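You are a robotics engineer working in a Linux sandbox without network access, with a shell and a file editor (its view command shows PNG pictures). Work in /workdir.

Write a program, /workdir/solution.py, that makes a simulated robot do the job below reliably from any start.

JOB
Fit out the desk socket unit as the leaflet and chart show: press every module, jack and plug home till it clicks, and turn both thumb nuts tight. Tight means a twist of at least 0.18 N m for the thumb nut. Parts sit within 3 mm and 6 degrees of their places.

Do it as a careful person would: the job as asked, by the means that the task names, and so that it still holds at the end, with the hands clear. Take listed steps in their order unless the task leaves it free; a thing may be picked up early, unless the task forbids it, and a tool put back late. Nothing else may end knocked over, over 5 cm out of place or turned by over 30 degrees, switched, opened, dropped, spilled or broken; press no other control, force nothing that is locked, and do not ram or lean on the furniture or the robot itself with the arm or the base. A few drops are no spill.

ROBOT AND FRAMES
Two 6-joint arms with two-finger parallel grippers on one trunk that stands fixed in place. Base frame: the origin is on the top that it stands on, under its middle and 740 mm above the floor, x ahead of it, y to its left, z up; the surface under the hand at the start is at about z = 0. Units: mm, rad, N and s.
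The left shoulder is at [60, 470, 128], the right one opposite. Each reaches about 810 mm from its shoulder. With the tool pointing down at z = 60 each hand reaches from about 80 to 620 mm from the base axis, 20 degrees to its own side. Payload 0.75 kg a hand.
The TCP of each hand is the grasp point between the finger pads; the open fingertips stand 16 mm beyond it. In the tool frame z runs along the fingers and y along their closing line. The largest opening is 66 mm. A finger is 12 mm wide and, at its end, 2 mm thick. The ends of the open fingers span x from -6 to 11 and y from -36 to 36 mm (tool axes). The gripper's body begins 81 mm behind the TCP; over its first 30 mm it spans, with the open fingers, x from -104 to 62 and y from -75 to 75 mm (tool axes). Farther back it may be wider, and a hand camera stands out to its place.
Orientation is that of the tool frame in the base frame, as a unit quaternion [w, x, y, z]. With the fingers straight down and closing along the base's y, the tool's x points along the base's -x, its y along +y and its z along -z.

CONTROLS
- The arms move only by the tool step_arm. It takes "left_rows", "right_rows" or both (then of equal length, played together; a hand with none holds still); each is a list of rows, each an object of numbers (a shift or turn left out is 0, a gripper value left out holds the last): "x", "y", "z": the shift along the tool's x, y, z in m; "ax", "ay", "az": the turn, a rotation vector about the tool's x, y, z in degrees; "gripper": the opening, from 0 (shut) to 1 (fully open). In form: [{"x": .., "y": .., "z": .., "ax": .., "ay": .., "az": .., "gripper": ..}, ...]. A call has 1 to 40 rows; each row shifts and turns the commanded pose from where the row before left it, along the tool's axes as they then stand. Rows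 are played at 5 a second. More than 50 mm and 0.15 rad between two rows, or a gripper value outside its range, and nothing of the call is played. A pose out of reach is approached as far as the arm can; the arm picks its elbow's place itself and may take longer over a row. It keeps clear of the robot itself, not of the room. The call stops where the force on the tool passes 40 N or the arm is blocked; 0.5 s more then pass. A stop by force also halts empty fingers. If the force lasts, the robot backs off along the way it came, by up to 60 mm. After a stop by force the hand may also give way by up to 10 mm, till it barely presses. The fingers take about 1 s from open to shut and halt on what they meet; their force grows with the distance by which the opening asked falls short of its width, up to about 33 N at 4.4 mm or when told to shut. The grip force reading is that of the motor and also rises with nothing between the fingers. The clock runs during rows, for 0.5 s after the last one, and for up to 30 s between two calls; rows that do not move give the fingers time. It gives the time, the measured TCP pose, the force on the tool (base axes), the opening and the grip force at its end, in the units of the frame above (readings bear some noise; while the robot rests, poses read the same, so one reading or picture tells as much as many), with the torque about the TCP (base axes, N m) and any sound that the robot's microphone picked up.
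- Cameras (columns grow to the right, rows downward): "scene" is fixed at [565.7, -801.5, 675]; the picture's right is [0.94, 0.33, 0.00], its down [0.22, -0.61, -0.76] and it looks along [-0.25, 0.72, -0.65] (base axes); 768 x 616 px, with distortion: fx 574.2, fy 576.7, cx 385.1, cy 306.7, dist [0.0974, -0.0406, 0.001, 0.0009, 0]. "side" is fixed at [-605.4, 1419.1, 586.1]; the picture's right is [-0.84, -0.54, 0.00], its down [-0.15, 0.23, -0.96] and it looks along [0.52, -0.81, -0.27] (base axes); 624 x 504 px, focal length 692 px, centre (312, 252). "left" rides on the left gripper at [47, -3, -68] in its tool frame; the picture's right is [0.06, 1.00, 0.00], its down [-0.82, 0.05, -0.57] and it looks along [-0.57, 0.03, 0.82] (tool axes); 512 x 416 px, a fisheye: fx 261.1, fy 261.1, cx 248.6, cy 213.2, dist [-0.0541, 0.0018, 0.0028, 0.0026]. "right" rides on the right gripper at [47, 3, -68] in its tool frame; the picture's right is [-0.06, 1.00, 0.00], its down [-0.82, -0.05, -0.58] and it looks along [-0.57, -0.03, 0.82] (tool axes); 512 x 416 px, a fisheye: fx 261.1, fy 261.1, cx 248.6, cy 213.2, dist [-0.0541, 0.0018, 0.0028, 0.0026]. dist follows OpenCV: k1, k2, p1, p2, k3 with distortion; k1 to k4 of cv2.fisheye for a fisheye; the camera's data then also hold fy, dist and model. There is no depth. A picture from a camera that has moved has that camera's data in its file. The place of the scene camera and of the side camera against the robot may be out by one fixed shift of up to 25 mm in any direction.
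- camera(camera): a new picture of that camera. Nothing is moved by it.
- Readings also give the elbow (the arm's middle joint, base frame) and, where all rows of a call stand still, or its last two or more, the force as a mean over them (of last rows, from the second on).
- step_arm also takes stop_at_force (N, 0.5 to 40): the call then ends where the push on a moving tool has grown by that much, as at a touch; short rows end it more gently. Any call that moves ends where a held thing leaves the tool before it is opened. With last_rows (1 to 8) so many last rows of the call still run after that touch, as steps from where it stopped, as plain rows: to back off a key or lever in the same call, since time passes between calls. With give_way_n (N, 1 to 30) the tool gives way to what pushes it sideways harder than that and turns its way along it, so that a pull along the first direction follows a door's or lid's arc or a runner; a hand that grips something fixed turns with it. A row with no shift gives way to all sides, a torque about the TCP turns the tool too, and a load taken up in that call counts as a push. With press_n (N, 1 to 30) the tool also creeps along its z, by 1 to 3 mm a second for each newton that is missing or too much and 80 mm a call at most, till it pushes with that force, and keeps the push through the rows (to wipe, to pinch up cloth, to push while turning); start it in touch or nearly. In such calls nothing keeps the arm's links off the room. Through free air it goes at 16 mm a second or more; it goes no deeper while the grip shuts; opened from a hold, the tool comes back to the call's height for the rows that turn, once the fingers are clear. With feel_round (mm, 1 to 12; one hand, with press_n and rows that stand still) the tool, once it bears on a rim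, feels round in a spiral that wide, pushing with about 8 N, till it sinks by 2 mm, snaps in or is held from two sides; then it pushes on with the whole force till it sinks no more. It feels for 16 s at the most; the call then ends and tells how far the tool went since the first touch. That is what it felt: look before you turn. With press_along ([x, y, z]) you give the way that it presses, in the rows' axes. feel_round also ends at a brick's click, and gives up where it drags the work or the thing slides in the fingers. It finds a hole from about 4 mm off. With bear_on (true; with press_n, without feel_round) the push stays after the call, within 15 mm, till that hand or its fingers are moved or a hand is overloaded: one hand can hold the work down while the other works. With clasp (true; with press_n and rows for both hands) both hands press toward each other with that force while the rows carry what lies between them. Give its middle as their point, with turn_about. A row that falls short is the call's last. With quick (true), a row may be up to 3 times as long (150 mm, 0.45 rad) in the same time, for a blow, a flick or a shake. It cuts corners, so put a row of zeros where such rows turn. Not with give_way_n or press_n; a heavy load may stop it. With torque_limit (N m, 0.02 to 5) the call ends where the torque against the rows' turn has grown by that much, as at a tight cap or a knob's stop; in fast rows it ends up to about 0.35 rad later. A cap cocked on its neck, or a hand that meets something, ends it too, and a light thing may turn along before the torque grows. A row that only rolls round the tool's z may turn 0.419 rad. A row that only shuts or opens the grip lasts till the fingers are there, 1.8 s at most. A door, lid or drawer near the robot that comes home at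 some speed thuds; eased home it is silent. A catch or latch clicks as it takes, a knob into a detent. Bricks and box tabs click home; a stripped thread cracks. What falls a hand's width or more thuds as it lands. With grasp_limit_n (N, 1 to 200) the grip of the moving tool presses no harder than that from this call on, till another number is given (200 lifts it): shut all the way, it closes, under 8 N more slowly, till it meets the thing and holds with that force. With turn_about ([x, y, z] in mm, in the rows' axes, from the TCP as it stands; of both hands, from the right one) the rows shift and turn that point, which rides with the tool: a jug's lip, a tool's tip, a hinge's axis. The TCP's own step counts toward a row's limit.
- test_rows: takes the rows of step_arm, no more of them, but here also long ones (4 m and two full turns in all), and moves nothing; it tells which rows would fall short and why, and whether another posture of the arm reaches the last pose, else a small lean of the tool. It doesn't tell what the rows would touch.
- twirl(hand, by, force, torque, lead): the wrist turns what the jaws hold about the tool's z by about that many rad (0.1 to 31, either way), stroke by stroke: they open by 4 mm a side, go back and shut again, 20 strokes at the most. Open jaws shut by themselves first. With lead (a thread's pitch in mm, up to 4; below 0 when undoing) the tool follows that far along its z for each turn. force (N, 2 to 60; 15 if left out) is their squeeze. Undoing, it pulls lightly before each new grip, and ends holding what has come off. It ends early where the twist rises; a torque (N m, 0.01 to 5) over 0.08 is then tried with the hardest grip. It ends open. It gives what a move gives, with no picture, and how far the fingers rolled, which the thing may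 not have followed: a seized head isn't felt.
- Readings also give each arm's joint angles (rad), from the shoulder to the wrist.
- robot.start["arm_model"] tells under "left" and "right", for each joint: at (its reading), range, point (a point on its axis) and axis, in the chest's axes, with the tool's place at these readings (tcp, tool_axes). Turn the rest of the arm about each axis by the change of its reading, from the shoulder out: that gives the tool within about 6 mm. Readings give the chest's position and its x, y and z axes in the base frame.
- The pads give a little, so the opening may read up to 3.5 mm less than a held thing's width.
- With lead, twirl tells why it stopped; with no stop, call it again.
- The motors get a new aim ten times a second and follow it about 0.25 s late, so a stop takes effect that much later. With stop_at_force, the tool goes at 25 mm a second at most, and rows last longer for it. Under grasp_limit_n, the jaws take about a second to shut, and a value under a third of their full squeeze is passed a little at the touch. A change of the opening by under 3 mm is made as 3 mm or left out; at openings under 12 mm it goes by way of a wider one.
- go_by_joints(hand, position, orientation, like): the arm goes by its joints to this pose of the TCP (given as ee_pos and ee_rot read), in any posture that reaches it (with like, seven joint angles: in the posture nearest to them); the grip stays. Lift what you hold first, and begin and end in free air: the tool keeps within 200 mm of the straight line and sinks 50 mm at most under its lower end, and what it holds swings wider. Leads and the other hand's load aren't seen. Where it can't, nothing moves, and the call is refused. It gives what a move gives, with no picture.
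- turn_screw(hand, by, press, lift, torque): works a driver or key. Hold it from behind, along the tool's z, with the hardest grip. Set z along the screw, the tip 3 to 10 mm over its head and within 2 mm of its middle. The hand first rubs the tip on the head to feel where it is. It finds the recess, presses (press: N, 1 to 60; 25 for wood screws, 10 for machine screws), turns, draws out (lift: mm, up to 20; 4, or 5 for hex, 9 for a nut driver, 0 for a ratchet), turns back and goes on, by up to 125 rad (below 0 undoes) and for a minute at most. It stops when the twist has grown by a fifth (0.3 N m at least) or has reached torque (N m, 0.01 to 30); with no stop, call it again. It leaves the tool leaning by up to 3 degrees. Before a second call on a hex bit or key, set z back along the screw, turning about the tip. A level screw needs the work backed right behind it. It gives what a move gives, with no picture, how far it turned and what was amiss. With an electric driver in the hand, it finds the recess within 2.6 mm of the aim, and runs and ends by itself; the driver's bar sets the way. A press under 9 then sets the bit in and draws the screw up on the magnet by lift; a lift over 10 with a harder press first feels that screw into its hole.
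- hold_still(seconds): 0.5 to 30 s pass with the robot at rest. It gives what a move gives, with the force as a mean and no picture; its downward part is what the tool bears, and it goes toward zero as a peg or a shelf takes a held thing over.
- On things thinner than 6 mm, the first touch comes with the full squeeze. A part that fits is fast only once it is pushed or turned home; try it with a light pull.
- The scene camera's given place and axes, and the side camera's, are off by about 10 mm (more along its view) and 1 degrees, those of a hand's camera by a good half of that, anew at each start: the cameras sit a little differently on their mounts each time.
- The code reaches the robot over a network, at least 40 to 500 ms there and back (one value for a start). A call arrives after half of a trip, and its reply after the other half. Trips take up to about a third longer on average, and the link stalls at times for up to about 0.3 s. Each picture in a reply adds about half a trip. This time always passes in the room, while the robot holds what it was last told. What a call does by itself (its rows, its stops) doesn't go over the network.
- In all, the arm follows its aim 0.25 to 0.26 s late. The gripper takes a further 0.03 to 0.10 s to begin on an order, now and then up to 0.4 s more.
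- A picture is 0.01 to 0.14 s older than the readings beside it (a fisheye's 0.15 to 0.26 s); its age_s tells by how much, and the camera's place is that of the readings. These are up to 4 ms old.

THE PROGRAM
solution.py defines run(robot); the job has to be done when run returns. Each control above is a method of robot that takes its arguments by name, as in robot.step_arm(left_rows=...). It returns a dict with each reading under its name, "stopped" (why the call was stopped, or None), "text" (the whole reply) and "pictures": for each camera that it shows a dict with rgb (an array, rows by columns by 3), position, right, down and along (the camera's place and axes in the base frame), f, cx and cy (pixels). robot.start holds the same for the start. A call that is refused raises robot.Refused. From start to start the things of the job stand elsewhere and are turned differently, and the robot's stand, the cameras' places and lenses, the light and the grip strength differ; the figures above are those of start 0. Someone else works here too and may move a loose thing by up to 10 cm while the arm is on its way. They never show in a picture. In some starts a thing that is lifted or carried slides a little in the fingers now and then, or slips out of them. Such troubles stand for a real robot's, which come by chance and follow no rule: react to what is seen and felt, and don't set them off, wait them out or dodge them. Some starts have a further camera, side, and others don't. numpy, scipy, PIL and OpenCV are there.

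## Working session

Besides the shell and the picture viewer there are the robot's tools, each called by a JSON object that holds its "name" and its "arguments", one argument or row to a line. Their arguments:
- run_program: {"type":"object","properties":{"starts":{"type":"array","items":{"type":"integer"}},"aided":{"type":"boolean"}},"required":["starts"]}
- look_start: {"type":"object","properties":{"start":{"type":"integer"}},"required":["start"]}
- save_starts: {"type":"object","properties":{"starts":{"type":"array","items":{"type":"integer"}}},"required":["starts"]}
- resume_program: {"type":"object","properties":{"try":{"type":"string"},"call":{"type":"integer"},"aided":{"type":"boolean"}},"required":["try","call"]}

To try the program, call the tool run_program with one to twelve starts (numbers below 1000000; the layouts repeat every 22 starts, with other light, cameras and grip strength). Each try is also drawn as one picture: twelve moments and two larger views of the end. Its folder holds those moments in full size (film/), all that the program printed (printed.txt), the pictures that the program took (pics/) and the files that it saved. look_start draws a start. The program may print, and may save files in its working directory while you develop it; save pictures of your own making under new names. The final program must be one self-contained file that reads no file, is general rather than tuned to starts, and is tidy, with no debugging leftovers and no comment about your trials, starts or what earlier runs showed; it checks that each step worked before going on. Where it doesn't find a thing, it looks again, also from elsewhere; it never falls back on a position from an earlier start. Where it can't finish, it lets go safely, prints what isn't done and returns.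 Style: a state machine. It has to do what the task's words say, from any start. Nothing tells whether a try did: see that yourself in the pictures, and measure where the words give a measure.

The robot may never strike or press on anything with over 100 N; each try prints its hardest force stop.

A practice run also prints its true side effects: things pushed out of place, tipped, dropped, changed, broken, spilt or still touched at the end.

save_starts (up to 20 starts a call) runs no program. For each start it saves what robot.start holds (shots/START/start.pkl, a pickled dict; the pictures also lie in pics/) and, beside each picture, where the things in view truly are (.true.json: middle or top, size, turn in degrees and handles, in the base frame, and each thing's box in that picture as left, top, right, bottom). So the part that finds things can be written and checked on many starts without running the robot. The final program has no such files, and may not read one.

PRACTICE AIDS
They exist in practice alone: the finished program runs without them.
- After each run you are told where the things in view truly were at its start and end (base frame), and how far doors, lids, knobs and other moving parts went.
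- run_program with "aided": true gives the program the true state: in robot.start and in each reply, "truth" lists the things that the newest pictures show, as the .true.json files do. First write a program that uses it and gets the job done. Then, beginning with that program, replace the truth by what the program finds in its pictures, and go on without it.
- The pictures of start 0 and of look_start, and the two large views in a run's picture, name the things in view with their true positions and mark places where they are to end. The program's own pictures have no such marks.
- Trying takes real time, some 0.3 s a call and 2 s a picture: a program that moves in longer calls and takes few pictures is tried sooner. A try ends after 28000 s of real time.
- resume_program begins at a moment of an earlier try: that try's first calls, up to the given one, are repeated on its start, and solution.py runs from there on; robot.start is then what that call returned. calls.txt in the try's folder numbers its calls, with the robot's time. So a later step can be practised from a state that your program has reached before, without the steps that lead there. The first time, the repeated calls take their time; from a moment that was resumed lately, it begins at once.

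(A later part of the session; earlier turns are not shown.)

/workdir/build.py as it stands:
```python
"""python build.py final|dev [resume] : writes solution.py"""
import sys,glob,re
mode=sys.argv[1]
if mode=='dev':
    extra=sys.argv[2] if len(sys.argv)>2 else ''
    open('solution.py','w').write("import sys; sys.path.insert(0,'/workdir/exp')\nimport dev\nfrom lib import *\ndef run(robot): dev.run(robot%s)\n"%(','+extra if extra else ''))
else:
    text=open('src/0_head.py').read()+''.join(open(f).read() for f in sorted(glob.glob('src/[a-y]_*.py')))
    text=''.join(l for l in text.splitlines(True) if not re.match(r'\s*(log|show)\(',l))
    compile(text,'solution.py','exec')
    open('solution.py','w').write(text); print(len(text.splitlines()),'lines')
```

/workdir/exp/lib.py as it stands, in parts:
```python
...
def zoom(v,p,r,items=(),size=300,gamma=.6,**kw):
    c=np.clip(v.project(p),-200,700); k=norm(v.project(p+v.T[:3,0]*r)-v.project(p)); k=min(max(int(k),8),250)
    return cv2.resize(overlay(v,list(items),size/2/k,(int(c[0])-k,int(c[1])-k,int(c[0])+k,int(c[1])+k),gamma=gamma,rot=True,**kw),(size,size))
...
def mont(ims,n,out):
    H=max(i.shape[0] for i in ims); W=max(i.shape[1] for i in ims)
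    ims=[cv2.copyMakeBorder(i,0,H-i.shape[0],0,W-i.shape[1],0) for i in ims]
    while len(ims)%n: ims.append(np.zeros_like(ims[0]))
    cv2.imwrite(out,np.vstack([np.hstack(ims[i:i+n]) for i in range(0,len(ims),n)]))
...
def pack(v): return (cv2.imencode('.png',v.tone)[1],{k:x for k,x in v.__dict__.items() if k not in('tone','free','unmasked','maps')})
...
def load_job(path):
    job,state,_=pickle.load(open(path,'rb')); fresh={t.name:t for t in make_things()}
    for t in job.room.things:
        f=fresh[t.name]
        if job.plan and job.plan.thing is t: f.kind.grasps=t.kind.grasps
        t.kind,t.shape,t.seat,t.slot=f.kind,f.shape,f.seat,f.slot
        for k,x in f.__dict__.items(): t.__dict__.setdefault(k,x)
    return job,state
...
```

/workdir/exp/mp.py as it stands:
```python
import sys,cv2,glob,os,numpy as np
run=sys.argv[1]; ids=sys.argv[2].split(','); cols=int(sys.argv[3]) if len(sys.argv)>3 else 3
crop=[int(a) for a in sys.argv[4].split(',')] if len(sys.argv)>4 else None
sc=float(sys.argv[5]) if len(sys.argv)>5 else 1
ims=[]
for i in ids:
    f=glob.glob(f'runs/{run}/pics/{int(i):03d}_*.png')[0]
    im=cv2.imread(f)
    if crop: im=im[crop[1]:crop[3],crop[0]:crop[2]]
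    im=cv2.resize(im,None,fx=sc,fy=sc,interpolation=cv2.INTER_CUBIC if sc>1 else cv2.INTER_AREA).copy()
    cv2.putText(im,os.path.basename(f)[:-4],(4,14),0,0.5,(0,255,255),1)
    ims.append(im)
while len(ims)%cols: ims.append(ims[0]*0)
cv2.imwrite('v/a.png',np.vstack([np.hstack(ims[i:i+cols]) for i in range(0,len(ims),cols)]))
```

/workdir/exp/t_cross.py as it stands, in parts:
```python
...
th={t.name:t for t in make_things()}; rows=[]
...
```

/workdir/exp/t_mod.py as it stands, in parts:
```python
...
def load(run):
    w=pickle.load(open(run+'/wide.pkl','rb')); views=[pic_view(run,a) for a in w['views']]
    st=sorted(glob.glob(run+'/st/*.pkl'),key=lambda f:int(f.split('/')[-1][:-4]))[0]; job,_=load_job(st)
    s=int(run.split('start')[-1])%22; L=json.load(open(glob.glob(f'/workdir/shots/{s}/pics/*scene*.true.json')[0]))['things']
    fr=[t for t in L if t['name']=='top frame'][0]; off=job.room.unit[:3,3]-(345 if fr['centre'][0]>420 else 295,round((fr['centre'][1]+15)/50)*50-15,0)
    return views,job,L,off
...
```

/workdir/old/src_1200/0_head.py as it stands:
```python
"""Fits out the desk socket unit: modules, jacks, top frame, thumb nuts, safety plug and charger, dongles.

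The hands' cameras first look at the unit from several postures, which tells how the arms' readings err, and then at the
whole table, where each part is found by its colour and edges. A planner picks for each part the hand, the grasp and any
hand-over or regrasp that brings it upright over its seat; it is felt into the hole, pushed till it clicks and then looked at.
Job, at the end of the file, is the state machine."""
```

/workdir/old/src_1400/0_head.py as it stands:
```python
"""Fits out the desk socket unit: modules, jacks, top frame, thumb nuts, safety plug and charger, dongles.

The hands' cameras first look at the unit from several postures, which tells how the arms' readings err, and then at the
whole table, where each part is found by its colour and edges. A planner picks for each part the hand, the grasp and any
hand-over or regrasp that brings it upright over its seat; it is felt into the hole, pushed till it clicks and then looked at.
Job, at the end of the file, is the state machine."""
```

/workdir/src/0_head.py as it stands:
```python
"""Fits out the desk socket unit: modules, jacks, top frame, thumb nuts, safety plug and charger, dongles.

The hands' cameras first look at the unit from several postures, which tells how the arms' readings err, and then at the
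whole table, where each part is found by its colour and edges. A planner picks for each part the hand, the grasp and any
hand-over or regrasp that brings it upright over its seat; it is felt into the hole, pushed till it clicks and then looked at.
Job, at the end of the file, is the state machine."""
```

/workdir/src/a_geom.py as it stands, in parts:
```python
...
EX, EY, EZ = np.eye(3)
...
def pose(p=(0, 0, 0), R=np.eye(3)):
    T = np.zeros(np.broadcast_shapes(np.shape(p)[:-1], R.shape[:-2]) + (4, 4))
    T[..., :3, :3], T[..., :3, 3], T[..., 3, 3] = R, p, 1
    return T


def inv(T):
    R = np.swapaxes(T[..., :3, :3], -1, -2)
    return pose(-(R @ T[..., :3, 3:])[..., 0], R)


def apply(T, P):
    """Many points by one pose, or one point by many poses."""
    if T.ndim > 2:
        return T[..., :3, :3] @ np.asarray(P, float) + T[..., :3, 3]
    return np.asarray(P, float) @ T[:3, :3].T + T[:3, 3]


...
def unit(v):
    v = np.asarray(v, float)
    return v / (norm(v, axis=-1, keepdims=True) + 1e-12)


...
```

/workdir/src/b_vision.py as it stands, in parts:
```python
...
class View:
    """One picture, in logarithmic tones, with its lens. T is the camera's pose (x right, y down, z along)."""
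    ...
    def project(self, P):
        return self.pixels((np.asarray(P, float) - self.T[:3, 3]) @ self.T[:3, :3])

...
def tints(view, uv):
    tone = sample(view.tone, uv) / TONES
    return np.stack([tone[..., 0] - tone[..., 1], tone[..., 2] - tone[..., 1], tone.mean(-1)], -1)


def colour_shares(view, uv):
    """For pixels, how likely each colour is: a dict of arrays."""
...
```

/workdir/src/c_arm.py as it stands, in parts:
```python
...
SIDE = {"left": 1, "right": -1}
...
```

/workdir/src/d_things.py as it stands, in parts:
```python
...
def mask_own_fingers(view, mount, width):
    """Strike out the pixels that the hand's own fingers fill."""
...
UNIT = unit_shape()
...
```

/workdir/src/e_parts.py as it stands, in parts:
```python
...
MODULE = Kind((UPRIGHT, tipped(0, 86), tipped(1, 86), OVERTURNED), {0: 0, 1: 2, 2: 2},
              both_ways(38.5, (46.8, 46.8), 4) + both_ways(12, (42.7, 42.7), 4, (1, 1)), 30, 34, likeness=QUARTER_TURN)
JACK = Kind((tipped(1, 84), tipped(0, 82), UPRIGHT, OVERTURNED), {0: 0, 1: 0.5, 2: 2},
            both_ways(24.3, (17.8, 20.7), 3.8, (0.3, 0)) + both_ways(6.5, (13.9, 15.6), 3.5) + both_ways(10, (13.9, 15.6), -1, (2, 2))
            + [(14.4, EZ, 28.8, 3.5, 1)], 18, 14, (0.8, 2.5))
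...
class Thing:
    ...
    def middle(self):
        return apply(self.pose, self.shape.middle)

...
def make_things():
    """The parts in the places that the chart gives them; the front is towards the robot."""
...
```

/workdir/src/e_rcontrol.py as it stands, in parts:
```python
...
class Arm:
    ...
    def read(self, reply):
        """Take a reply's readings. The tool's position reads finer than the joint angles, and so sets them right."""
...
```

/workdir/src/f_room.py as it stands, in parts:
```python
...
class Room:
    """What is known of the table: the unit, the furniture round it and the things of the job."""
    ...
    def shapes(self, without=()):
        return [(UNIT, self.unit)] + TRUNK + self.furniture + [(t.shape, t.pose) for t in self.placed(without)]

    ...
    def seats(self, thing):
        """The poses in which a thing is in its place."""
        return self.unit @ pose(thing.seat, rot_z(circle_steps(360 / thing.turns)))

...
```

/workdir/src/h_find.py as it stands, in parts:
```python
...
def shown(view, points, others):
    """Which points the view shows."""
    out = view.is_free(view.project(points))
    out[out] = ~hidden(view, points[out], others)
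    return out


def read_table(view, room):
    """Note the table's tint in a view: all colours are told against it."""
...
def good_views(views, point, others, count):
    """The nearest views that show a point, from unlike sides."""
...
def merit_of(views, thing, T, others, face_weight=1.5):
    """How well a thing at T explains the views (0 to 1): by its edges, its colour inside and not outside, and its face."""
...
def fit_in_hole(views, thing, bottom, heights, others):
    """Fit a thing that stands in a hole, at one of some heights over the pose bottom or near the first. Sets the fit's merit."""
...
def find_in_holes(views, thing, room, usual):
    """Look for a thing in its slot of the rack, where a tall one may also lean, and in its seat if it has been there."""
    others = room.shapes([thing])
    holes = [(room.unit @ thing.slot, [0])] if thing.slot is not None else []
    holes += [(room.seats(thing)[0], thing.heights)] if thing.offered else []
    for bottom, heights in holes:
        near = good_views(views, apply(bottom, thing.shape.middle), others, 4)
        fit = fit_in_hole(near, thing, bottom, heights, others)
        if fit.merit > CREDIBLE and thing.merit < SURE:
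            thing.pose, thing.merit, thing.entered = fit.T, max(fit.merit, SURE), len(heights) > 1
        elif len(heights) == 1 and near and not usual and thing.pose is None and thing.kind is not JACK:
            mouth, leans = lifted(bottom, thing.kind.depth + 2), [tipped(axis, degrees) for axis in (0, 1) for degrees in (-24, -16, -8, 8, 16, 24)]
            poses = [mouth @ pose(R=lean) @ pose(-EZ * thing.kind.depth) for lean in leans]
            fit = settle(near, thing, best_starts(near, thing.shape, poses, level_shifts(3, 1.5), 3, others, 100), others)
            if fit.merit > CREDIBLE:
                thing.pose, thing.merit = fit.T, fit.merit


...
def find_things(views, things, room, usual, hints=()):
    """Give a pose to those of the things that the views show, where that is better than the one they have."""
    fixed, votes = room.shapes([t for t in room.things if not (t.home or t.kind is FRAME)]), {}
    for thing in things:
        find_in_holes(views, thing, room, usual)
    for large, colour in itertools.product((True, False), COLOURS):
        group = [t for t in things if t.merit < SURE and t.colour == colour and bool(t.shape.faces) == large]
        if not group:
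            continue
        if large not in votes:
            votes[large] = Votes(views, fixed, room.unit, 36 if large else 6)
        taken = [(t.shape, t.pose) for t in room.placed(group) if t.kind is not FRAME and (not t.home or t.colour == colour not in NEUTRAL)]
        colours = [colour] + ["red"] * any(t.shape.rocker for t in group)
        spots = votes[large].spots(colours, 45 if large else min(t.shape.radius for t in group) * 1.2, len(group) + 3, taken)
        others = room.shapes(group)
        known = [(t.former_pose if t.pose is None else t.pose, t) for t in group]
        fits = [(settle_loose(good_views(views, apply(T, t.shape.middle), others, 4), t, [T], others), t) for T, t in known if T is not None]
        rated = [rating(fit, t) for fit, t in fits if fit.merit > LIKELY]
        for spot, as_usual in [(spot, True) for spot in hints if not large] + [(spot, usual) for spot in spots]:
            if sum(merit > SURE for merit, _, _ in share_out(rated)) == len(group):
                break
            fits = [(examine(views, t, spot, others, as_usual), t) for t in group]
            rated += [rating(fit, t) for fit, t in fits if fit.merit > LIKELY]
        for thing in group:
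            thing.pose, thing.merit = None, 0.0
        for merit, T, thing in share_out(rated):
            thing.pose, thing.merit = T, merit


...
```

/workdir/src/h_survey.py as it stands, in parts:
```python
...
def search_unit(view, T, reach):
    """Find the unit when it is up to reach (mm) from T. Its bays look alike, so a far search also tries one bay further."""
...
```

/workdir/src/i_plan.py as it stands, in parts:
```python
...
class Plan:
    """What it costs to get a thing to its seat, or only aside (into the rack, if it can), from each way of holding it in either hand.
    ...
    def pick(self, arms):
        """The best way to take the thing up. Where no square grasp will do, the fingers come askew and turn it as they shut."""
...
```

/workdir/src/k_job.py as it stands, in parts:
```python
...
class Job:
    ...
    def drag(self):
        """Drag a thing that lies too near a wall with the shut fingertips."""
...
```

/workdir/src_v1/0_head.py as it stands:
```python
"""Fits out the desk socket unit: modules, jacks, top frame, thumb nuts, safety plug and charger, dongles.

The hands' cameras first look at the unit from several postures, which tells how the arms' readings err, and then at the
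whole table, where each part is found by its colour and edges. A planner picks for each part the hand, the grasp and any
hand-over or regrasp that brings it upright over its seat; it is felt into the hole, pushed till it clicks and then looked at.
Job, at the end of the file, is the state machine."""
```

```bash
cd /workdir; cat src/e_rcontrol.py src/f_room.py
```

```text
# ---------------------------------------------------------------- moving the arms

class Trouble(Exception):
    """A step did not go as it should."""


def friction(hand, q):
    """How far each joint hangs from its command, and how far it trails it when it moves (rad)."""
    load = weight_torques(*chain(hand, q))
    return (np.array([0, 2.3 + 1.9 * load[1], 8.5, 10 * load[3], 7 * load[4], 0]) / 1000,
            np.array([2.5, 3.4 + 1.25 * abs(load[1]), 7.6, 2, 2.9, 2.3]) / 1000)


STIFFNESS = np.array([60, 265, 227, 40, 60, 10.0])
EMPTY, LEEWAY = 1.8, 0.06


class Arm:
    """One arm: its readings, the command that it is believed to hold, and its load with its pose in the tool's axes."""

    def __init__(self, hand, start):
        self.hand = hand
        self.offset, self.offset_sums = np.zeros(6), (np.eye(6) * 0.02, np.zeros(6))
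        self.read(start)
        self.geometry = Geometry(hand, inv(forward(hand, self.q)) @ View(start["pictures"][hand]).T)
        self.command, self.bias, self.lean, self.travelled = self.q.copy(), np.zeros((2, 6)), np.zeros(6), False
        self.hold(None, None, 0.0)

    def hold(self, load, grasp, width):
        """Note a new, well known hold. A later view that doubts it by no more than the leeway is not believed."""
        self.load, self.held_width, self.doubt, self.leeway = load, width, 0.0, LEEWAY
        self.grasp = self.known_grasp = self.seeming_grasp = grasp

    def read(self, reply):
        """Take a reply's readings. The tool's position reads finer than the joint angles, and so sets them right."""
        angles = np.delete(reply[self.hand + "_joint angles"], 2)
        points, axes, T = chain(self.hand, angles)
        slopes = np.cross(axes, T[:3, 3] - points).T
        self.reading = forward(self.hand, angles + np.linalg.pinv(slopes) @ (reply[self.hand + "_ee_pos"] - T[:3, 3]))
        self.q = backward(self.hand, shifted(self.reading, self.offset[:3] + self.reading[:3, :3] @ self.offset[3:]))
        self.width, self.squeeze = reply[self.hand + "_width"], reply[self.hand + "_finger_force"]
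        self.force, self.torque = np.array(reply[self.hand + "_ft_force"]), np.array(reply[self.hand + "_torque"])

    def read_picture(self, view):
        """Take the finer pose that comes with a picture, and learn how the plain readings differ from it."""
        T = view.T @ inv(self.geometry.given_mount)
        self.q = backward(self.hand, T)
        A, gap = np.c_[np.eye(3), T[:3, :3]], T[:3, 3] - self.reading[:3, 3]
        if norm(gap - A @ self.offset) < 4:
            self.offset_sums = self.offset_sums[0] + A.T @ A, self.offset_sums[1] + A.T @ gap
            self.offset = np.linalg.solve(*self.offset_sums)

    def as_read(self, q):
        """The tool's pose at some joint angles, as the plain readings would give it."""
        T = forward(self.hand, q)
        return shifted(T, -self.offset[:3] - T[:3, :3] @ self.offset[3:])

    @property
    def tool(self):
        return self.geometry.tool(self.q)

    def joints(self, T):
        q = self.geometry.joints(T)
        if np.isnan(q).any():
            raise Trouble("a pose is out of reach")
        return q

    def line(self, A, B, step=10.0):
        """Joint angles along the straight way between two tool poses."""
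        d = difference(B, A)
        n = max(1, math.ceil(max(norm(d[:3]) / step, norm(d[3:]) / (step * 0.006))))
        return [self.joints(nudged(A, d * i / n)) for i in range(1, n + 1)]

    def through(self, stops):
        """Joint angles, closely spaced, from here through the stops."""
        way = [self.q]
        for stop in stops:
            way += list(np.linspace(way[-1], stop, 2 + int(np.abs((stop - way[-1]) * (1, 1, 1, 0.5, 0.5, 0.3)).max() / 0.025))[1:])
        return np.array(way)

    def paced(self, way, gaps):
        """One set of joint angles a row along a way: slower at both ends and where the gaps to other things are small."""
        T = forward(self.hand, way)
        lengths = np.maximum(norm(np.diff(T[:, :3, 3], axis=0), axis=1) / 38, norm(np.diff(T[:, :3, :3], axis=0), axis=(1, 2)) / 0.18)
        along = np.r_[0, np.cumsum(lengths / np.clip(np.minimum(gaps[1:], gaps[:-1]) / 24, 0.25, 1) + 1e-6)]
        steps = np.r_[0.6, np.ones(max(0, math.ceil(along[-1] - 1.45))), 0.6, 0.25]
        marks = np.cumsum(steps) / steps.sum() * along[-1]
        return list(np.array([np.interp(marks, along, column) for column in way.T]).T)

    def commands(self, way):
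        """The commands that make the joints follow a way despite their friction, ending with that friction relaxed."""
        self.lean, last, out = np.zeros(6), self.q, []
        for q in way:
            self.lean = np.clip(self.lean + (q - last) / 0.0015, -1, 1)
            hang, trail = friction(self.hand, q)
            out.append(q - hang + self.bias.mean(0) + (trail + (self.bias[1] - self.bias[0]) / 2) * self.lean)
            last = q
        return out + [out[-1], last - hang + self.bias.mean(0)]

    def learn(self, goal):
        """After a slow move: note by how much each joint misses its goal when it comes from this side, and less so from the other."""
        self.bias += (goal - self.q) * np.abs(self.lean) * (0.5 + 0.25 * np.outer((-1, 1), self.lean))

    def bearing(self, point, force):
        """The command that makes the soft joints, from where they are, bear on a point with a force (N)."""
        points, axes, _ = chain(self.hand, self.q)
        return self.q - friction(self.hand, self.q)[0] + self.bias.mean(0) + np.cross(axes, point - points) @ force / 1000 / STIFFNESS

    def rows(self, commands):
        """Rows of step_arm that lead through the commands; a step too long for one row is split."""
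        rows, here = [], self.as_read(self.command)
        for command in commands:
            goal = self.as_read(command)
            d = difference(goal, here)
            n = max(1, math.ceil(norm(d[:3]) / 49), math.ceil(norm(d[3:]) / 0.148))
            for _ in range(n):
                then = nudged(here, d / n)
                step = inv(here) @ then
                rows.append(dict(zip(("x", "y", "z", "ax", "ay", "az"),
                                     np.r_[step[:3, 3] / 1000, np.degrees(log_rot(step[:3, :3]))].tolist())))
                here = then
        self.command = commands[-1] if commands else self.command
        return rows


class Body:
    """The robot's calls, with both arms' readings kept up to date."""

    def __init__(self, robot):
        self.robot = robot
        self.arms = {hand: Arm(hand, robot.start) for hand in HANDS}
        self.text, self.stopped, self.sounds, self.pictures = "", None, [], 0
        for arm in self.arms.values():
            self.relax(arm)

    def call(self, name, **arguments):
        try:
            reply = getattr(self.robot, name)(**arguments)
        except self.robot.Refused as refusal:
            log("REFUSED", name, refusal)
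            raise Trouble(f"the robot refused: {refusal}") from None
        for arm in self.arms.values():
            arm.read(reply)
        self.text, self.stopped = self.text + reply["text"], reply["stopped"]
        self.sounds += re.findall(r"snap|pop|click", " ".join(re.findall(r"heard:(.*)", reply["text"])))

    def relax(self, arm):
        """Command an arm to stay just where it is, so that it presses on nothing and its command is known again."""
        arm.command, arm.bias, stopped = arm.q - friction(arm.hand, arm.q)[0], np.zeros((2, 6)), self.stopped
        T, arm.travelled = arm.as_read(arm.command), False
        with contextlib.suppress(Trouble):
            self.call("go_by_joints", hand=arm.hand, position=T[:3, 3].tolist(), like=np.insert(arm.q, 2, 0).tolist(),
                      orientation=np.roll(Rotation.from_matrix(T[:3, :3]).as_quat(), 1).tolist())
        self.stopped = stopped

    def play(self, commands, widths=None, **options):
        """Play each arm's commands together. Returns whether all ran to their end."""
        rows = {arm: arm.rows(own) for arm, own in commands.items()}
        count = max(map(len, rows.values()))
        for arm, own in rows.items():
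            own += [{"x": 0.0} for _ in range(count - len(own))]
            if widths and arm in widths:
                own[0]["gripper"] = min(1.0, widths[arm] / OPENING)
        self.text = ""
        for i in range(0, count, 40):
            self.call("step_arm", **{arm.hand + "_rows": own[i:i + 40] for arm, own in rows.items()}, **options)
            whole = not self.stopped and "out of reach" not in self.text
            if not whole or "press_n" in options:
                for arm in rows:
                    self.relax(arm)
            if any(arm.load and arm.width < EMPTY for arm in self.arms.values()):
                raise Trouble("a thing left the fingers")
            if not whole:
                return False
        return True

    def follow(self, ways, widths=None, slow=True):
        """Follow ways through free air. A slow move starts from a known command, and where it ends tells of the friction."""
        for arm in ways:
            if slow and arm.travelled:
                self.relax(arm)
        if not self.play({arm: arm.commands(way) for arm, way in ways.items()}, widths):
            raise Trouble(f"a move was cut short: {self.stopped or 'out of reach'}")
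        for arm, way in ways.items():
            log("   off", arm.hand[0], (forward(arm.hand, arm.q) - forward(arm.hand, way[-1]))[:3, 3], arm=arm, way=way, slow=slow)
            if slow:
                arm.learn(way[-1])
            else:
                arm.bias, arm.travelled = np.zeros((2, 6)), True

    def roll(self, arm, angle, step, **options):
        """Turn the hand about its own axis. Returns whether it went all the way."""
        count = math.ceil(abs(angle) / step)
        self.call("step_arm", **{arm.hand + "_rows": [{"az": math.degrees(angle / count)}] * count}, **options)
        arm.command = arm.command - np.eye(6)[5] * SIDE[arm.hand] * angle
        if self.stopped:
            self.relax(arm)
        return not self.stopped

    def look(self, arm):
        view = View(self.robot.camera(camera=arm.hand)["pictures"][arm.hand])
        geometry, self.pictures = arm.geometry, self.pictures + 1
        arm.read_picture(view)
        view.number, view.hand, view.q, view.opening, view.tool = self.pictures, arm.hand, arm.q, arm.width, arm.tool
        view.T = view.tool @ geometry.eye
        view.unmasked = view.free.copy()
        mask_own_fingers(view, geometry.eye, arm.width)
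        return view


# ---------------------------------------------------------------- clearance between solids

class Hulls:
    """Convex pieces that move together, each given by eight corners, with a margin to keep round each."""

    def __init__(self, corners, margins):
        self.corners, self.margins = corners, np.broadcast_to(margins, len(corners))
        cube = corners.reshape(-1, 2, 2, 2, 3)
        faces = [np.take(cube, side, axis) for axis in (1, 2, 3) for side in (0, 1)]
        self.normals = unit(np.stack([np.cross(f[:, 1, 1] - f[:, 0, 0], f[:, 1, 0] - f[:, 0, 1]) for f in faces], 1))
        self.edges = unit(np.stack([(faces[k + 1] - faces[k]).sum((1, 2)) for k in (0, 2, 4)], 1))
        self.centres = corners.mean(1)
        self.radii = norm(corners - self.centres[:, None], axis=2).max(1) + self.margins

    def __add__(self, other):
        return Hulls(np.concatenate([self.corners, other.corners]), np.r_[self.margins, other.margins])


class Blocks:
    """Boxes that stand in the way, from a list of (boxes, pose, margin)."""

    def __init__(self, groups):
        self.back = np.concatenate([inv(T @ pose(boxes.mean(1))) for boxes, T, _ in groups])
        self.half = np.concatenate([(boxes[:, 1] - boxes[:, 0]) / 2 for boxes, _, _ in groups])
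        self.margins = np.concatenate([np.broadcast_to(margin, len(boxes)) for boxes, _, margin in groups])


def box_distance(local, half):
    return norm(np.maximum(np.abs(local) - half, 0), axis=-1)


def clearance(hulls, poses, blocks, enough):
    """For each pose of the hulls, the least gap to the blocks (negative when they overlap), up to enough."""
    out = np.full(len(poses), float(enough))
    for first in range(0, len(poses), 40):
        T = poses[first:first + 40]
        centres = hulls.centres @ T[:, :3, :3].transpose(0, 2, 1) + T[:, None, :3, 3]
        middle = centres.mean((0, 1))
        span = (norm(centres - middle, axis=2) + hulls.radii).max()
        near = np.flatnonzero(box_distance(apply(blocks.back, middle), blocks.half) - blocks.margins < span + enough)
        local = (centres @ blocks.back[near, :3, :3].reshape(-1, 3).T).reshape(centres.shape[:2] + (-1, 3)) + blocks.back[near, :3, 3]
        n, p, b = np.nonzero(box_distance(local, blocks.half[near]) - blocks.margins[near] - hulls.radii[:, None] < enough)
        b = near[b]
        M = blocks.back[b] @ T[n]
        R = M[:, :3, :3].transpose(0, 2, 1)
        across = np.cross((hulls.edges[p] @ R)[:, :, None], np.eye(3)).reshape(-1, 9, 3)
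        axes = np.concatenate([np.broadcast_to(np.eye(3), R.shape), hulls.normals[p] @ R, unit(across + 1e-6)], 1)
        along = (hulls.corners[p] @ R + M[:, None, :3, 3]) @ axes.transpose(0, 2, 1)
        gaps = (np.maximum(along.min(1), -along.max(1)) - (np.abs(axes) @ blocks.half[b][:, :, None])[..., 0]).max(1)
        np.minimum.at(out, first + n, gaps - hulls.margins[p] - blocks.margins[b])
    return out


def gripper_hulls(*widths, body_margin=5, trail=0):
    """What the gripper sweeps between some openings, and its body when it goes back by trail."""
    fingers, body = finger_corners(widths, (TIP[2], 2, -15, -31, -55, -81)), box_corners(BODY_BOXES - np.outer((trail, 0), EZ))
    return Hulls(np.concatenate([fingers, body]), np.r_[(0, 0, 0.3, 1, 2) * 2, np.full(len(body), body_margin)])


def gripper_boxes(*widths):
    fingers = finger_corners(widths, (TIP[2], 11, 7, 2, -7, -18, -31, -45, -62, -81))
    return np.concatenate([np.stack([fingers.min(1), fingers.max(1)], 1), BODY_BOXES])


def shape_hulls(shape, T, margin=0.0):
    return Hulls(apply(T, box_corners(shape.boxes)), margin)


UPPER_BOXES = np.array([[(-22, -32, -25), (22, 32, 322)], [(-22, -32, 278), (80, 32, 322)]], float)
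FOREARM_BOXES = np.array([[(-28, -34, -20), (28, 34, 200)], [(-38, -38, 200), (38, 38, 325)]], float)
BODY_HULLS, FOREARM_HULLS = Hulls(box_corners(BODY_BOXES), 5), Hulls(box_corners(FOREARM_BOXES), 8)
UPPER_BLOCKS = Blocks([(UPPER_BOXES, pose(), 12)])


def round_boxes(radius, z0, z1):
    """Boxes that together cover an upright cylinder."""
    return np.array([[(-radius * u, -radius * v, z0), (radius * u, radius * v, z1)] for u, v in ((1, 0.45), (0.8, 0.8), (0.45, 1))])


def slab(top):
    return np.array([[(-2000, -2000, -500), (2000, 2000, top)]], float), pose(), 0


TRUNK = [(solid_shape(np.concatenate([round_boxes(53, 0, 48), round_boxes(35, 48, 108)])), pose()),
         (solid_shape(round_boxes(30, 0, 600)), pose((0, 0, 90), rot_y(rad(-18))))]
TRUNK += [(solid_shape(np.concatenate([round_boxes(107, 0, 10), round_boxes(73, 10, 85), round_boxes(58, 85, 160),
                                       [[(-200, -55, 0), (-70, 55, 75)]]])), pose(shoulder(hand) * (1, 1, 0))) for hand in HANDS]
KEEP_OUT = [(round_boxes(88, 60, 170), pose(shoulder(hand) * (1, 1, 0)), 0) for hand in HANDS]
TABLE = np.array([(-410, -585), (260, 585)])
BEYOND_TABLE = np.array([[(-100, 590, 0), (400, 700, 30)], [(-100, 700, 0), (400, 900, 320)], [(-400, -900, 0), (400, -720, 120)],
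                         [(380, -700, 0), (500, 700, 800)]], float)


class Room:
    """What is known of the table: the unit, the furniture round it and the things of the job."""

    def __init__(self, things):
        self.unit, self.things = pose((320, 0, 0)), things
        self.furniture, self.table_tints = [], {}
        self.unexplored = [(np.array([[(-50, -620, 0), (700, 620, 88)], [(480, -450, 0), (700, 480, 130)],
                                      [(530, -450, 0), (700, 480, 210)]], float), pose(), 0)]

    def placed(self, without=()):
        """The things whose place is known and that no hand holds."""
        return [t for t in self.things if t.pose is not None and t not in without]

    def shapes(self, without=()):
        return [(UNIT, self.unit)] + TRUNK + self.furniture + [(t.shape, t.pose) for t in self.placed(without)]

    def blocks(self, without=(), more=()):
        solids = [(shape.boxes, T, 0) for shape, T in self.shapes(without)]
        return Blocks(self.unexplored + KEEP_OUT + [(BEYOND_TABLE, self.unit, 0)] + solids + list(more))

    def seats(self, thing):
        """The poses in which a thing is in its place."""
        return self.unit @ pose(thing.seat, rot_z(circle_steps(360 / thing.turns)))

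    def seat_near(self, thing, T):
        return min(self.seats(thing), key=lambda seat: norm(seat - T))
```

```bash
cd /workdir; cat > exp/raw.py <<'E'
from exp.lib import *
import json
def raw_views(run,ids,room,opening=66):
    out=[]
    for i in ids:
        f=glob.glob(f'runs/{run}/pics/{i:03d}_*.png')[0]; d=json.load(open(f[:-4]+'.json')); d['rgb']=cv2.imread(f)[:,:,::-1]
        v=View(d); v.hand='left' if 'left' in f else 'right'; v.number=i; v.opening=opening; v.unmasked=v.free.copy(); v.limbs=[]
        eye=pose((47,-3*SIDE[v.hand],-68),np.array([[0.06*SIDE[v.hand],1,0],[-0.82,0.05*SIDE[v.hand],-0.57],[-0.57,0.03*SIDE[v.hand],0.82]]).T)
        u,_,vt=np.linalg.svd(eye[:3,:3]); eye[:3,:3]=u@vt
        mask_own_fingers(v,eye,opening)
        fit=search_unit(v,room.unit,45)
        v.T=room.unit@inv(fit.T)@v.T
        print(i,'unit fit %.2f'%fit.score,(fit.T-room.unit)[:3,3])
        try: read_table(v,room)
        except KeyError: v.table=None
        out.append(v)
    return out
E
cat > exp/t110.py <<'E'
from exp.raw import *
room=Room(make_things()); room.unit=pose((345,-15,0)); room.unexplored=[]
T={t.name:t for t in room.things}
for t in room.things:
    if t.kind is MODULE: t.pose,t.home=room.seats(t)[0],True
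vs=raw_views('042_start110',[667,669,682,684,798,800,813,815],room)
pickle.dump([pack(v) for v in vs],open('v/110.pkl','wb'))
g=T['green jack']; bottom=room.unit@g.slot
ims=[]
for pair in (vs[0:2],vs[2:4],vs[4:6],vs[6:8]):
    others=room.shapes([g])
    near=good_views(pair,apply(bottom,g.shape.middle),others,4)
    fit=fit_in_hole(near,g,bottom,[0],others)
    print(len(near),'hole merit %.2f score %.2f'%(fit.merit,fit.score),(fit.T-bottom)[:3,3],[round(merit_of([v],g,fit.T,others),2) for v in pair])
    for v in pair:
        inner=apply(fit.T,g.shape.inner); sh=shown(v,inner,others); print('   inner',sh.sum(),colour_shares(v,v.project(inner[sh]))['green'].mean().round(2), np.median(tints(v,v.project(inner[sh]))-v.table,0))
        ims.append(zoom(v,apply(bottom,g.shape.middle),35,[(g.shape,fit.T),(UNIT,room.unit)],size=280))
mont(ims,4,'v/a.png')
E
python exp/t110.py
```

```text
667 unit fit 0.56 [ 9.42 -7.03 -1.3 ]
669 unit fit 0.42 [-0.46 -9.32  4.4 ]
682 unit fit 0.39 [  71.1  -100.92    4.1 ]
684 unit fit 0.51 [-0.35 -1.67 -7.28]
798 unit fit 0.54 [10.86  1.64 12.89]
800 unit fit 0.40 [  0.   -56.66   2.5 ]
813 unit fit 0.48 [ 66.85 128.81  -2.35]
815 unit fit 0.54 [-0.76 -0.84 -9.06]
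0 hole merit 0.00 score 0.00 [0. 0. 0.] [np.float64(0.85), np.float64(0.0)]
   inner 30 0.99 [-0.43 -0.2  -0.42]
   inner 0 nan [nan nan nan]
0 hole merit 0.00 score 0.00 [0. 0. 0.] [np.float64(0.0), np.float64(0.75)]
   inner 0 nan [nan nan nan]
   inner 30 1.0 [-0.55 -0.25 -0.85]
0 hole merit 0.00 score 0.00 [0. 0. 0.] [np.float64(0.52), np.float64(0.14)]
   inner 30 0.99 [-0.43 -0.2  -0.34]
   inner 30 0.0 [-0.06  0.14 -1.39]
0 hole merit 0.00 score 0.00 [0. 0. 0.] [np.float64(0.0), np.float64(0.8)]
   inner 0 nan [nan nan nan]
   inner 30 1.0 [-0.55 -0.26 -0.82]/workdir/exp/t110.py:16: RuntimeWarning: Mean of empty slice.
  inner=apply(fit.T,g.shape.inner); sh=shown(v,inner,others); print('   inner',sh.sum(),colour_shares(v,v.project(inner[sh]))['green'].mean().round(2), np.median(tints(v,v.project(inner[sh]))-v.table,0))
numpy/_core/_methods.py:144: RuntimeWarning: invalid value encountered in scalar divide
  ret = ret.dtype.type(ret / rcount)
numpy/_core/fromnumeric.py:3860: RuntimeWarning: Mean of empty slice.
  return _methods._mean(a, axis=axis, dtype=dtype,
numpy/_core/_methods.py:136: RuntimeWarning: invalid value encountered in divide
  ret = um.true_divide(
```

View /workdir/v/a.png

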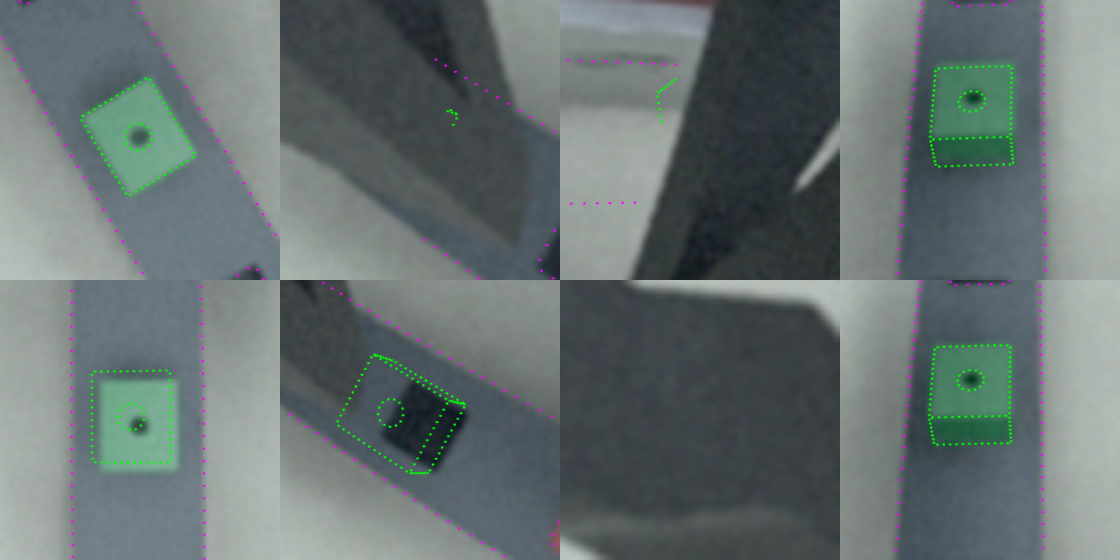

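```bash
cd /workdir; python - <<'E'
from exp.ed import *
sub('src/h_find.py',"near = good_views(views, apply(bottom, thing.shape.middle), others, 4)","near = good_views(views, apply(bottom, EZ * thing.shape.hi[2]), others, 4)")
sub('src/h_find.py',"good_views(views, apply(T, t.shape.middle), others, 4)","good_views(views, apply(T, t.shape.middle) + EZ * 6, others, 4)")
E
cat lg; ls runs/039_start89; for r in runs/03[4-9]_start*; do grep -H -A12 "site 14.4" $r/printed.txt 2>/dev/null | grep -E "site 14.4|shut|TROUBLE" | cut -c1-170; done | head -70
```

```text
#!/bin/bash
# lg RUN from to : compact log
grep -v "  off " /workdir/runs/$1/log.txt | awk -v a=${2:-0} -v b=${3:-99999} '$1+0>=a && $1+0<=b' | grep -v -E "${4:-APPROACH|CHOOSE|DECIDE|reached|TAKE |place 0|host 0| cal }" | sed 's/the \(left\|right\) tool went since the first touch://; s/stopped in row [0-9]* (\(left\|right\) hand)://; s/it sank and bears again, or is held from two sides/sank/' | awk '{$2="";$3="";print}' | cut -c1-${W:-130}
calls.txt
film
film.png
log.txt
moves.pkl
pics
printed.txt
shows.pkl
solution.py
st
truth.pkl
views.pkl
wide.pkl
```

```bash
cd /workdir; for r in runs/03[4-9]_start*; do [ -f $r/log.txt ] && grep -v "  off " $r/log.txt | awk -v r=${r#runs/} '/APPROACH|HAND_OVER/{name=$(NF-1)" "$NF} /pick|meet/{site=0} /site 14.4/{site=1} /shut/&&site{print r,$1,name,$5,$6; site=0}'; done | head -40;  for r in runs/03[4-9]_start*; do [ -f $r/log.txt ] && grep -c "TAKE .* jack" $r/log.txt; done | paste -sd+ | bc; grep -n "def jack_shape" -A18 src/d_things.py
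```

```text
034_start12 657 green jack 28.1 28.8
034_start13 375 green jack 28.3 28.8
034_start15 336 green jack 28.3 28.8
034_start16 441 yellow jack 28.0 28.8
034_start17 339 purple jack 28.0 28.8
034_start18 455 purple jack 28.0 28.8
035_start50 534 orange jack 28.5 28.8
035_start55 700 orange jack 28.1 28.8
035_start61 383 purple jack 28.2 28.8
038_start78 400 yellow jack 28.1 28.8
038_start78 624 green jack 28.1 28.8
038_start79 471 green jack 28.2 28.8
038_start81 326 green jack 28.1 28.8
038_start84 388 purple jack 27.9 28.8
038_start86 377 orange jack 28.3 28.8
039_start83 385 purple jack 28.1 28.8
039_start94 392 orange jack 28.1 28.8
039_start95 625 purple jack 28.6 28.8
039_start99 768 orange jack 28.1 28.8
169:def jack_shape(port):
170-    shape = Shape(1.5)
171-    shape.block(13.9, 15.6, 1, 18, skip=("+z", "-z"), solid=False)
172-    shape.block(13.9, 15.6, 0, 3, skip=("+z",), radius=1, solid=False)
173-    shape.solid((-7, -7.8, 0), (7, 7.8, 18), inset=0.5)
174-    shape.block(17.8, 20.7, 18, 28.8)
175-    if len(port) == 2:
176-        shape.rectangle(0, 0, 28.8, *port)
177-    else:
178-        shape.circle(0, 0, 28.8, *port)
179-    return shape.done()
180-
181-
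182-def dongle_shape(tongue, body, radius):
183-    """tongue and body are each (thickness, width, height of the upper end)."""
184-    shape = Shape(1.5)
185-    shape.block(*tongue[:2], 0, tongue[2], skip=("+z",))
186-    shape.block(*body[:2], tongue[2], body[2], radius=radius)
187-    return shape.done()bash: bc: command not found
```

```bash
cd /workdir; cat > exp/t_e2e.py <<'E'
from exp.lib import *
import __main__
cases=[('034_start16',441,'yellow jack'),('035_start50',534,'orange jack'),('035_start55',700,'orange jack'),('038_start78',400,'yellow jack'),('038_start86',377,'orange jack'),('039_start94',392,'orange jack'),('039_start99',768,'orange jack')]
for run,t0,name in cases:
    sts=sorted(int(f.split('/')[-1][:-4]) for f in glob.glob(f'runs/{run}/st/*.pkl'))
    if not sts: print(run,'no st'); continue
    n=max(s for s in sts if s<=t0-1)
    job,state=load_job(f'runs/{run}/st/{n}.pkl'); th=next(t for t in job.room.things if t.name==name)
    if th.pose is None: print(run,n,'no pose'); continue
    for cost in (1,30):
        JACK.sites[-1]=(14.4,EZ,28.8,3.5,cost); JACK.grasps=None
        plan=Plan(job.body,th); p=plan.pick(job.arms); d=plan.drag(job.arms) if cost>1 else None
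        print(run,n,state.name,cost,'pick %.1f site %.1f'%(p.cost,plan.grasps.points[p.number][2]),'open %.1f'%p.opening,'drag %.1f'%d.cost if d else '',th.middle.round())
E
ls runs/039_start94/st | head -3; head -c 600 runs/039_start94/log.txt; python exp/t_e2e.py
```

```text
1003.pkl
1023.pkl
103.pkl
2 2 1 SURVEY None
3 6 1    off r [-0.2 -0.4 0.1]
4 9 1    off l [0.4 0.6 0.7]
5 9 3 cal left 0.73 [12.5 -18.9 -10.7]
6 17 3    off l [-0.5 0.3 -1.4]
7 17 3 cal left 0.68 [-7.7 -6.2 2.7]
8 22 3    off l [-0.4 -1.7 0.5]
9 22 4 cal left 0.77 [2.0 -2.6 0.5]
10 29 4    off l [1.0 -2.6 0.0]
11 29 4 cal left 0.57 [4.3 -3.2 -0.0]
12 36 4    off l [-0.1 -2.1 0.3]
13 36 4 cal left 0.68 [0.4 -0.3 0.1]
14 40 4    off l [0.6 -1.4 -0.4]
15 40 4 cal left 0.74 [-1.2 -0.7 0.3]
16 45 4    off l [1.4 -2.8 0.1]
17 45 5 cal left 0.64 [0.4 -0.1 0.4]
17 45 5 fingers 0.72
18 51 5    off l [1.1 -3.4 -0.1]
20 55 5    oTraceback (most recent call last):
  File "/workdir/exp/t_e2e.py", line 13, in <module>
    print(run,n,state.name,cost,'pick %.1f site %.1f'%(p.cost,plan.grasps.points[p.number][2]),'open %.1f'%p.opening,'drag %.1f'%d.cost if d else '',th.middle.round())
                ^^^^^^^^^^
AttributeError: 'str' object has no attribute 'name'
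```

```bash
cd /workdir; python - <<'E'
s=open('exp/t_e2e.py').read()
s=s.replace("    n=max(s for s in sts if s<=t0-1)","    L=[l.split() for l in open(f'runs/{run}/log.txt')]; c=max(int(l[2]) for l in L if len(l)>3 and l[3]=='APPROACH' and l[0].isdigit() and int(l[0])<=t0); n=max(s for s in sts if s<=c)").replace("state.name","state")
open('exp/t_e2e.py','w').write(s)
E
python exp/t_e2e.py
```

```text
034_start16 65 CHOOSE 1 pick 16.3 site 24.3 open 40.2  [111.  95.   8.]
034_start16 65 CHOOSE 30 pick 16.3 site 24.3 open 40.2 drag 31.1 [111.  95.   8.]Traceback (most recent call last):
  File "/workdir/exp/t_e2e.py", line 7, in <module>
    L=[l.split() for l in open(f'runs/{run}/log.txt')]; c=max(int(l[2]) for l in L if len(l)>3 and l[3]=='APPROACH' and l[0].isdigit() and int(l[0])<=t0); n=max(s for s in sts if s<=c)
                                                                                                                                                             ~~~^^^^^^^^^^^^^^^^^^^^^^^^
ValueError: max() iterable argument is empty
```

```bash
cd /workdir; grep -n "pkl" exp/*.py build.py | grep "st/" | grep dump | cut -c1-260; ls runs/039_start94/st | sort -n | head -12 | tr '\n' ' '; for r in 035_start50 035_start55 038_start78 038_start86 039_start94 039_start99; do echo $r $(ls runs/$r/st | wc -l); done; grep -B3 "site 14.4" runs/039_start94/log.txt | grep -v " off " | cut -c1-150
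```

```text
exp/dev.py:39:            try: pickle.dump((job,state.name,{k:getattr(lib,k).grasps for k in KINDS}),open('st/%d.pkl'%P.n,'wb'))
64.pkl 74.pkl 91.pkl 103.pkl 113.pkl 126.pkl 136.pkl 152.pkl 162.pkl 175.pkl 184.pkl 192.pkl 035_start50 104
035_start55 84
038_start78 79
038_start86 95
039_start94 79
039_start99 98
384 914 41 CHOOSE black carrier
384 914 42 APPROACH orange jack
384 914 42   pick 11.0 right site 14.4 28.8 open 48.3 tilt 6 skew 14 [286.2 -87.5 8.9]
--
387 926 43   place 0.73 380 [0.2 0.0 0.5]
387 926 43   lying 0.84 0.68 [-0.2 0.3 -0.0 0.1 -0.1 0.3]
387 926 43 TAKE orange jack
387 926 43   pick 10.7 right site 14.4 28.8 open 48.3 tilt 6 skew 14 [286.1 -87.3 8.8]
```

```bash
cd /workdir; python - <<'E'
s=open('exp/t_e2e.py').read()
s=s.replace("c=max(int(l[2]) for l in L if len(l)>3 and l[3]=='APPROACH' and l[0].isdigit() and int(l[0])<=t0); n=max(s for s in sts if s<=c)","ts=max(int(l[1]) for l in L if len(l)>3 and l[3]=='APPROACH' and l[0].isdigit() and int(l[0])<=t0); c=max(int(l.split()[0]) for l in open(f'runs/{run}/calls.txt') if float(l.split()[1])<=ts+0.6); n=max(s for s in sts if s<=c)")
open('exp/t_e2e.py','w').write(s)
E
python exp/t_e2e.py
```

```text
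034_start16 435 CHOOSE 1 pick 18.3 site 14.4 open 48.3  [110. 100.   8.]
034_start16 435 CHOOSE 30 pick 47.3 site 14.4 open 48.3 drag inf [110. 100.   8.]
035_start50 512 DECIDE 1 pick 11.0 site 14.4 open 48.3  [286. -88.   9.]
035_start50 512 DECIDE 30 pick 18.2 site 10.0 open 27.0 drag 9.6 [286. -88.   9.]
035_start55 692 CHOOSE 1 pick 16.7 site 14.4 open 33.2  [ 96. 342.   8.]
035_start55 692 CHOOSE 30 pick 45.7 site 14.4 open 33.2 drag inf [ 96. 342.   8.]
038_start78 370 CHOOSE 1 pick 12.7 site 14.4 open 41.3  [198.  91.   9.]
038_start78 370 CHOOSE 30 pick 17.1 site 24.3 open 28.6 drag 8.3 [198.  91.   9.]
038_start86 369 CHOOSE 1 pick 9.3 site 14.4 open 44.8  [278.  94.   9.]
038_start86 369 CHOOSE 30 pick 10.8 site 10.0 open 23.5 drag 7.9 [278.  94.   9.]
039_start94 369 DECIDE 1 pick 10.9 site 14.4 open 33.2  [286. -88.   9.]
039_start94 369 DECIDE 30 pick 14.6 site 24.3 open 28.6 drag 9.6 [286. -88.   9.]
039_start99 760 CHOOSE 1 pick 17.1 site 14.4 open 33.2  [ 97. 341.   8.]
039_start99 760 CHOOSE 30 pick 46.1 site 14.4 open 33.2 drag inf [ 97. 341.   8.]
```

```bash
cd /workdir; python exp/mp.py 042_start108 549,553,564,569 4 190,130,390,290 1.6
```

```text
(no output)
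```

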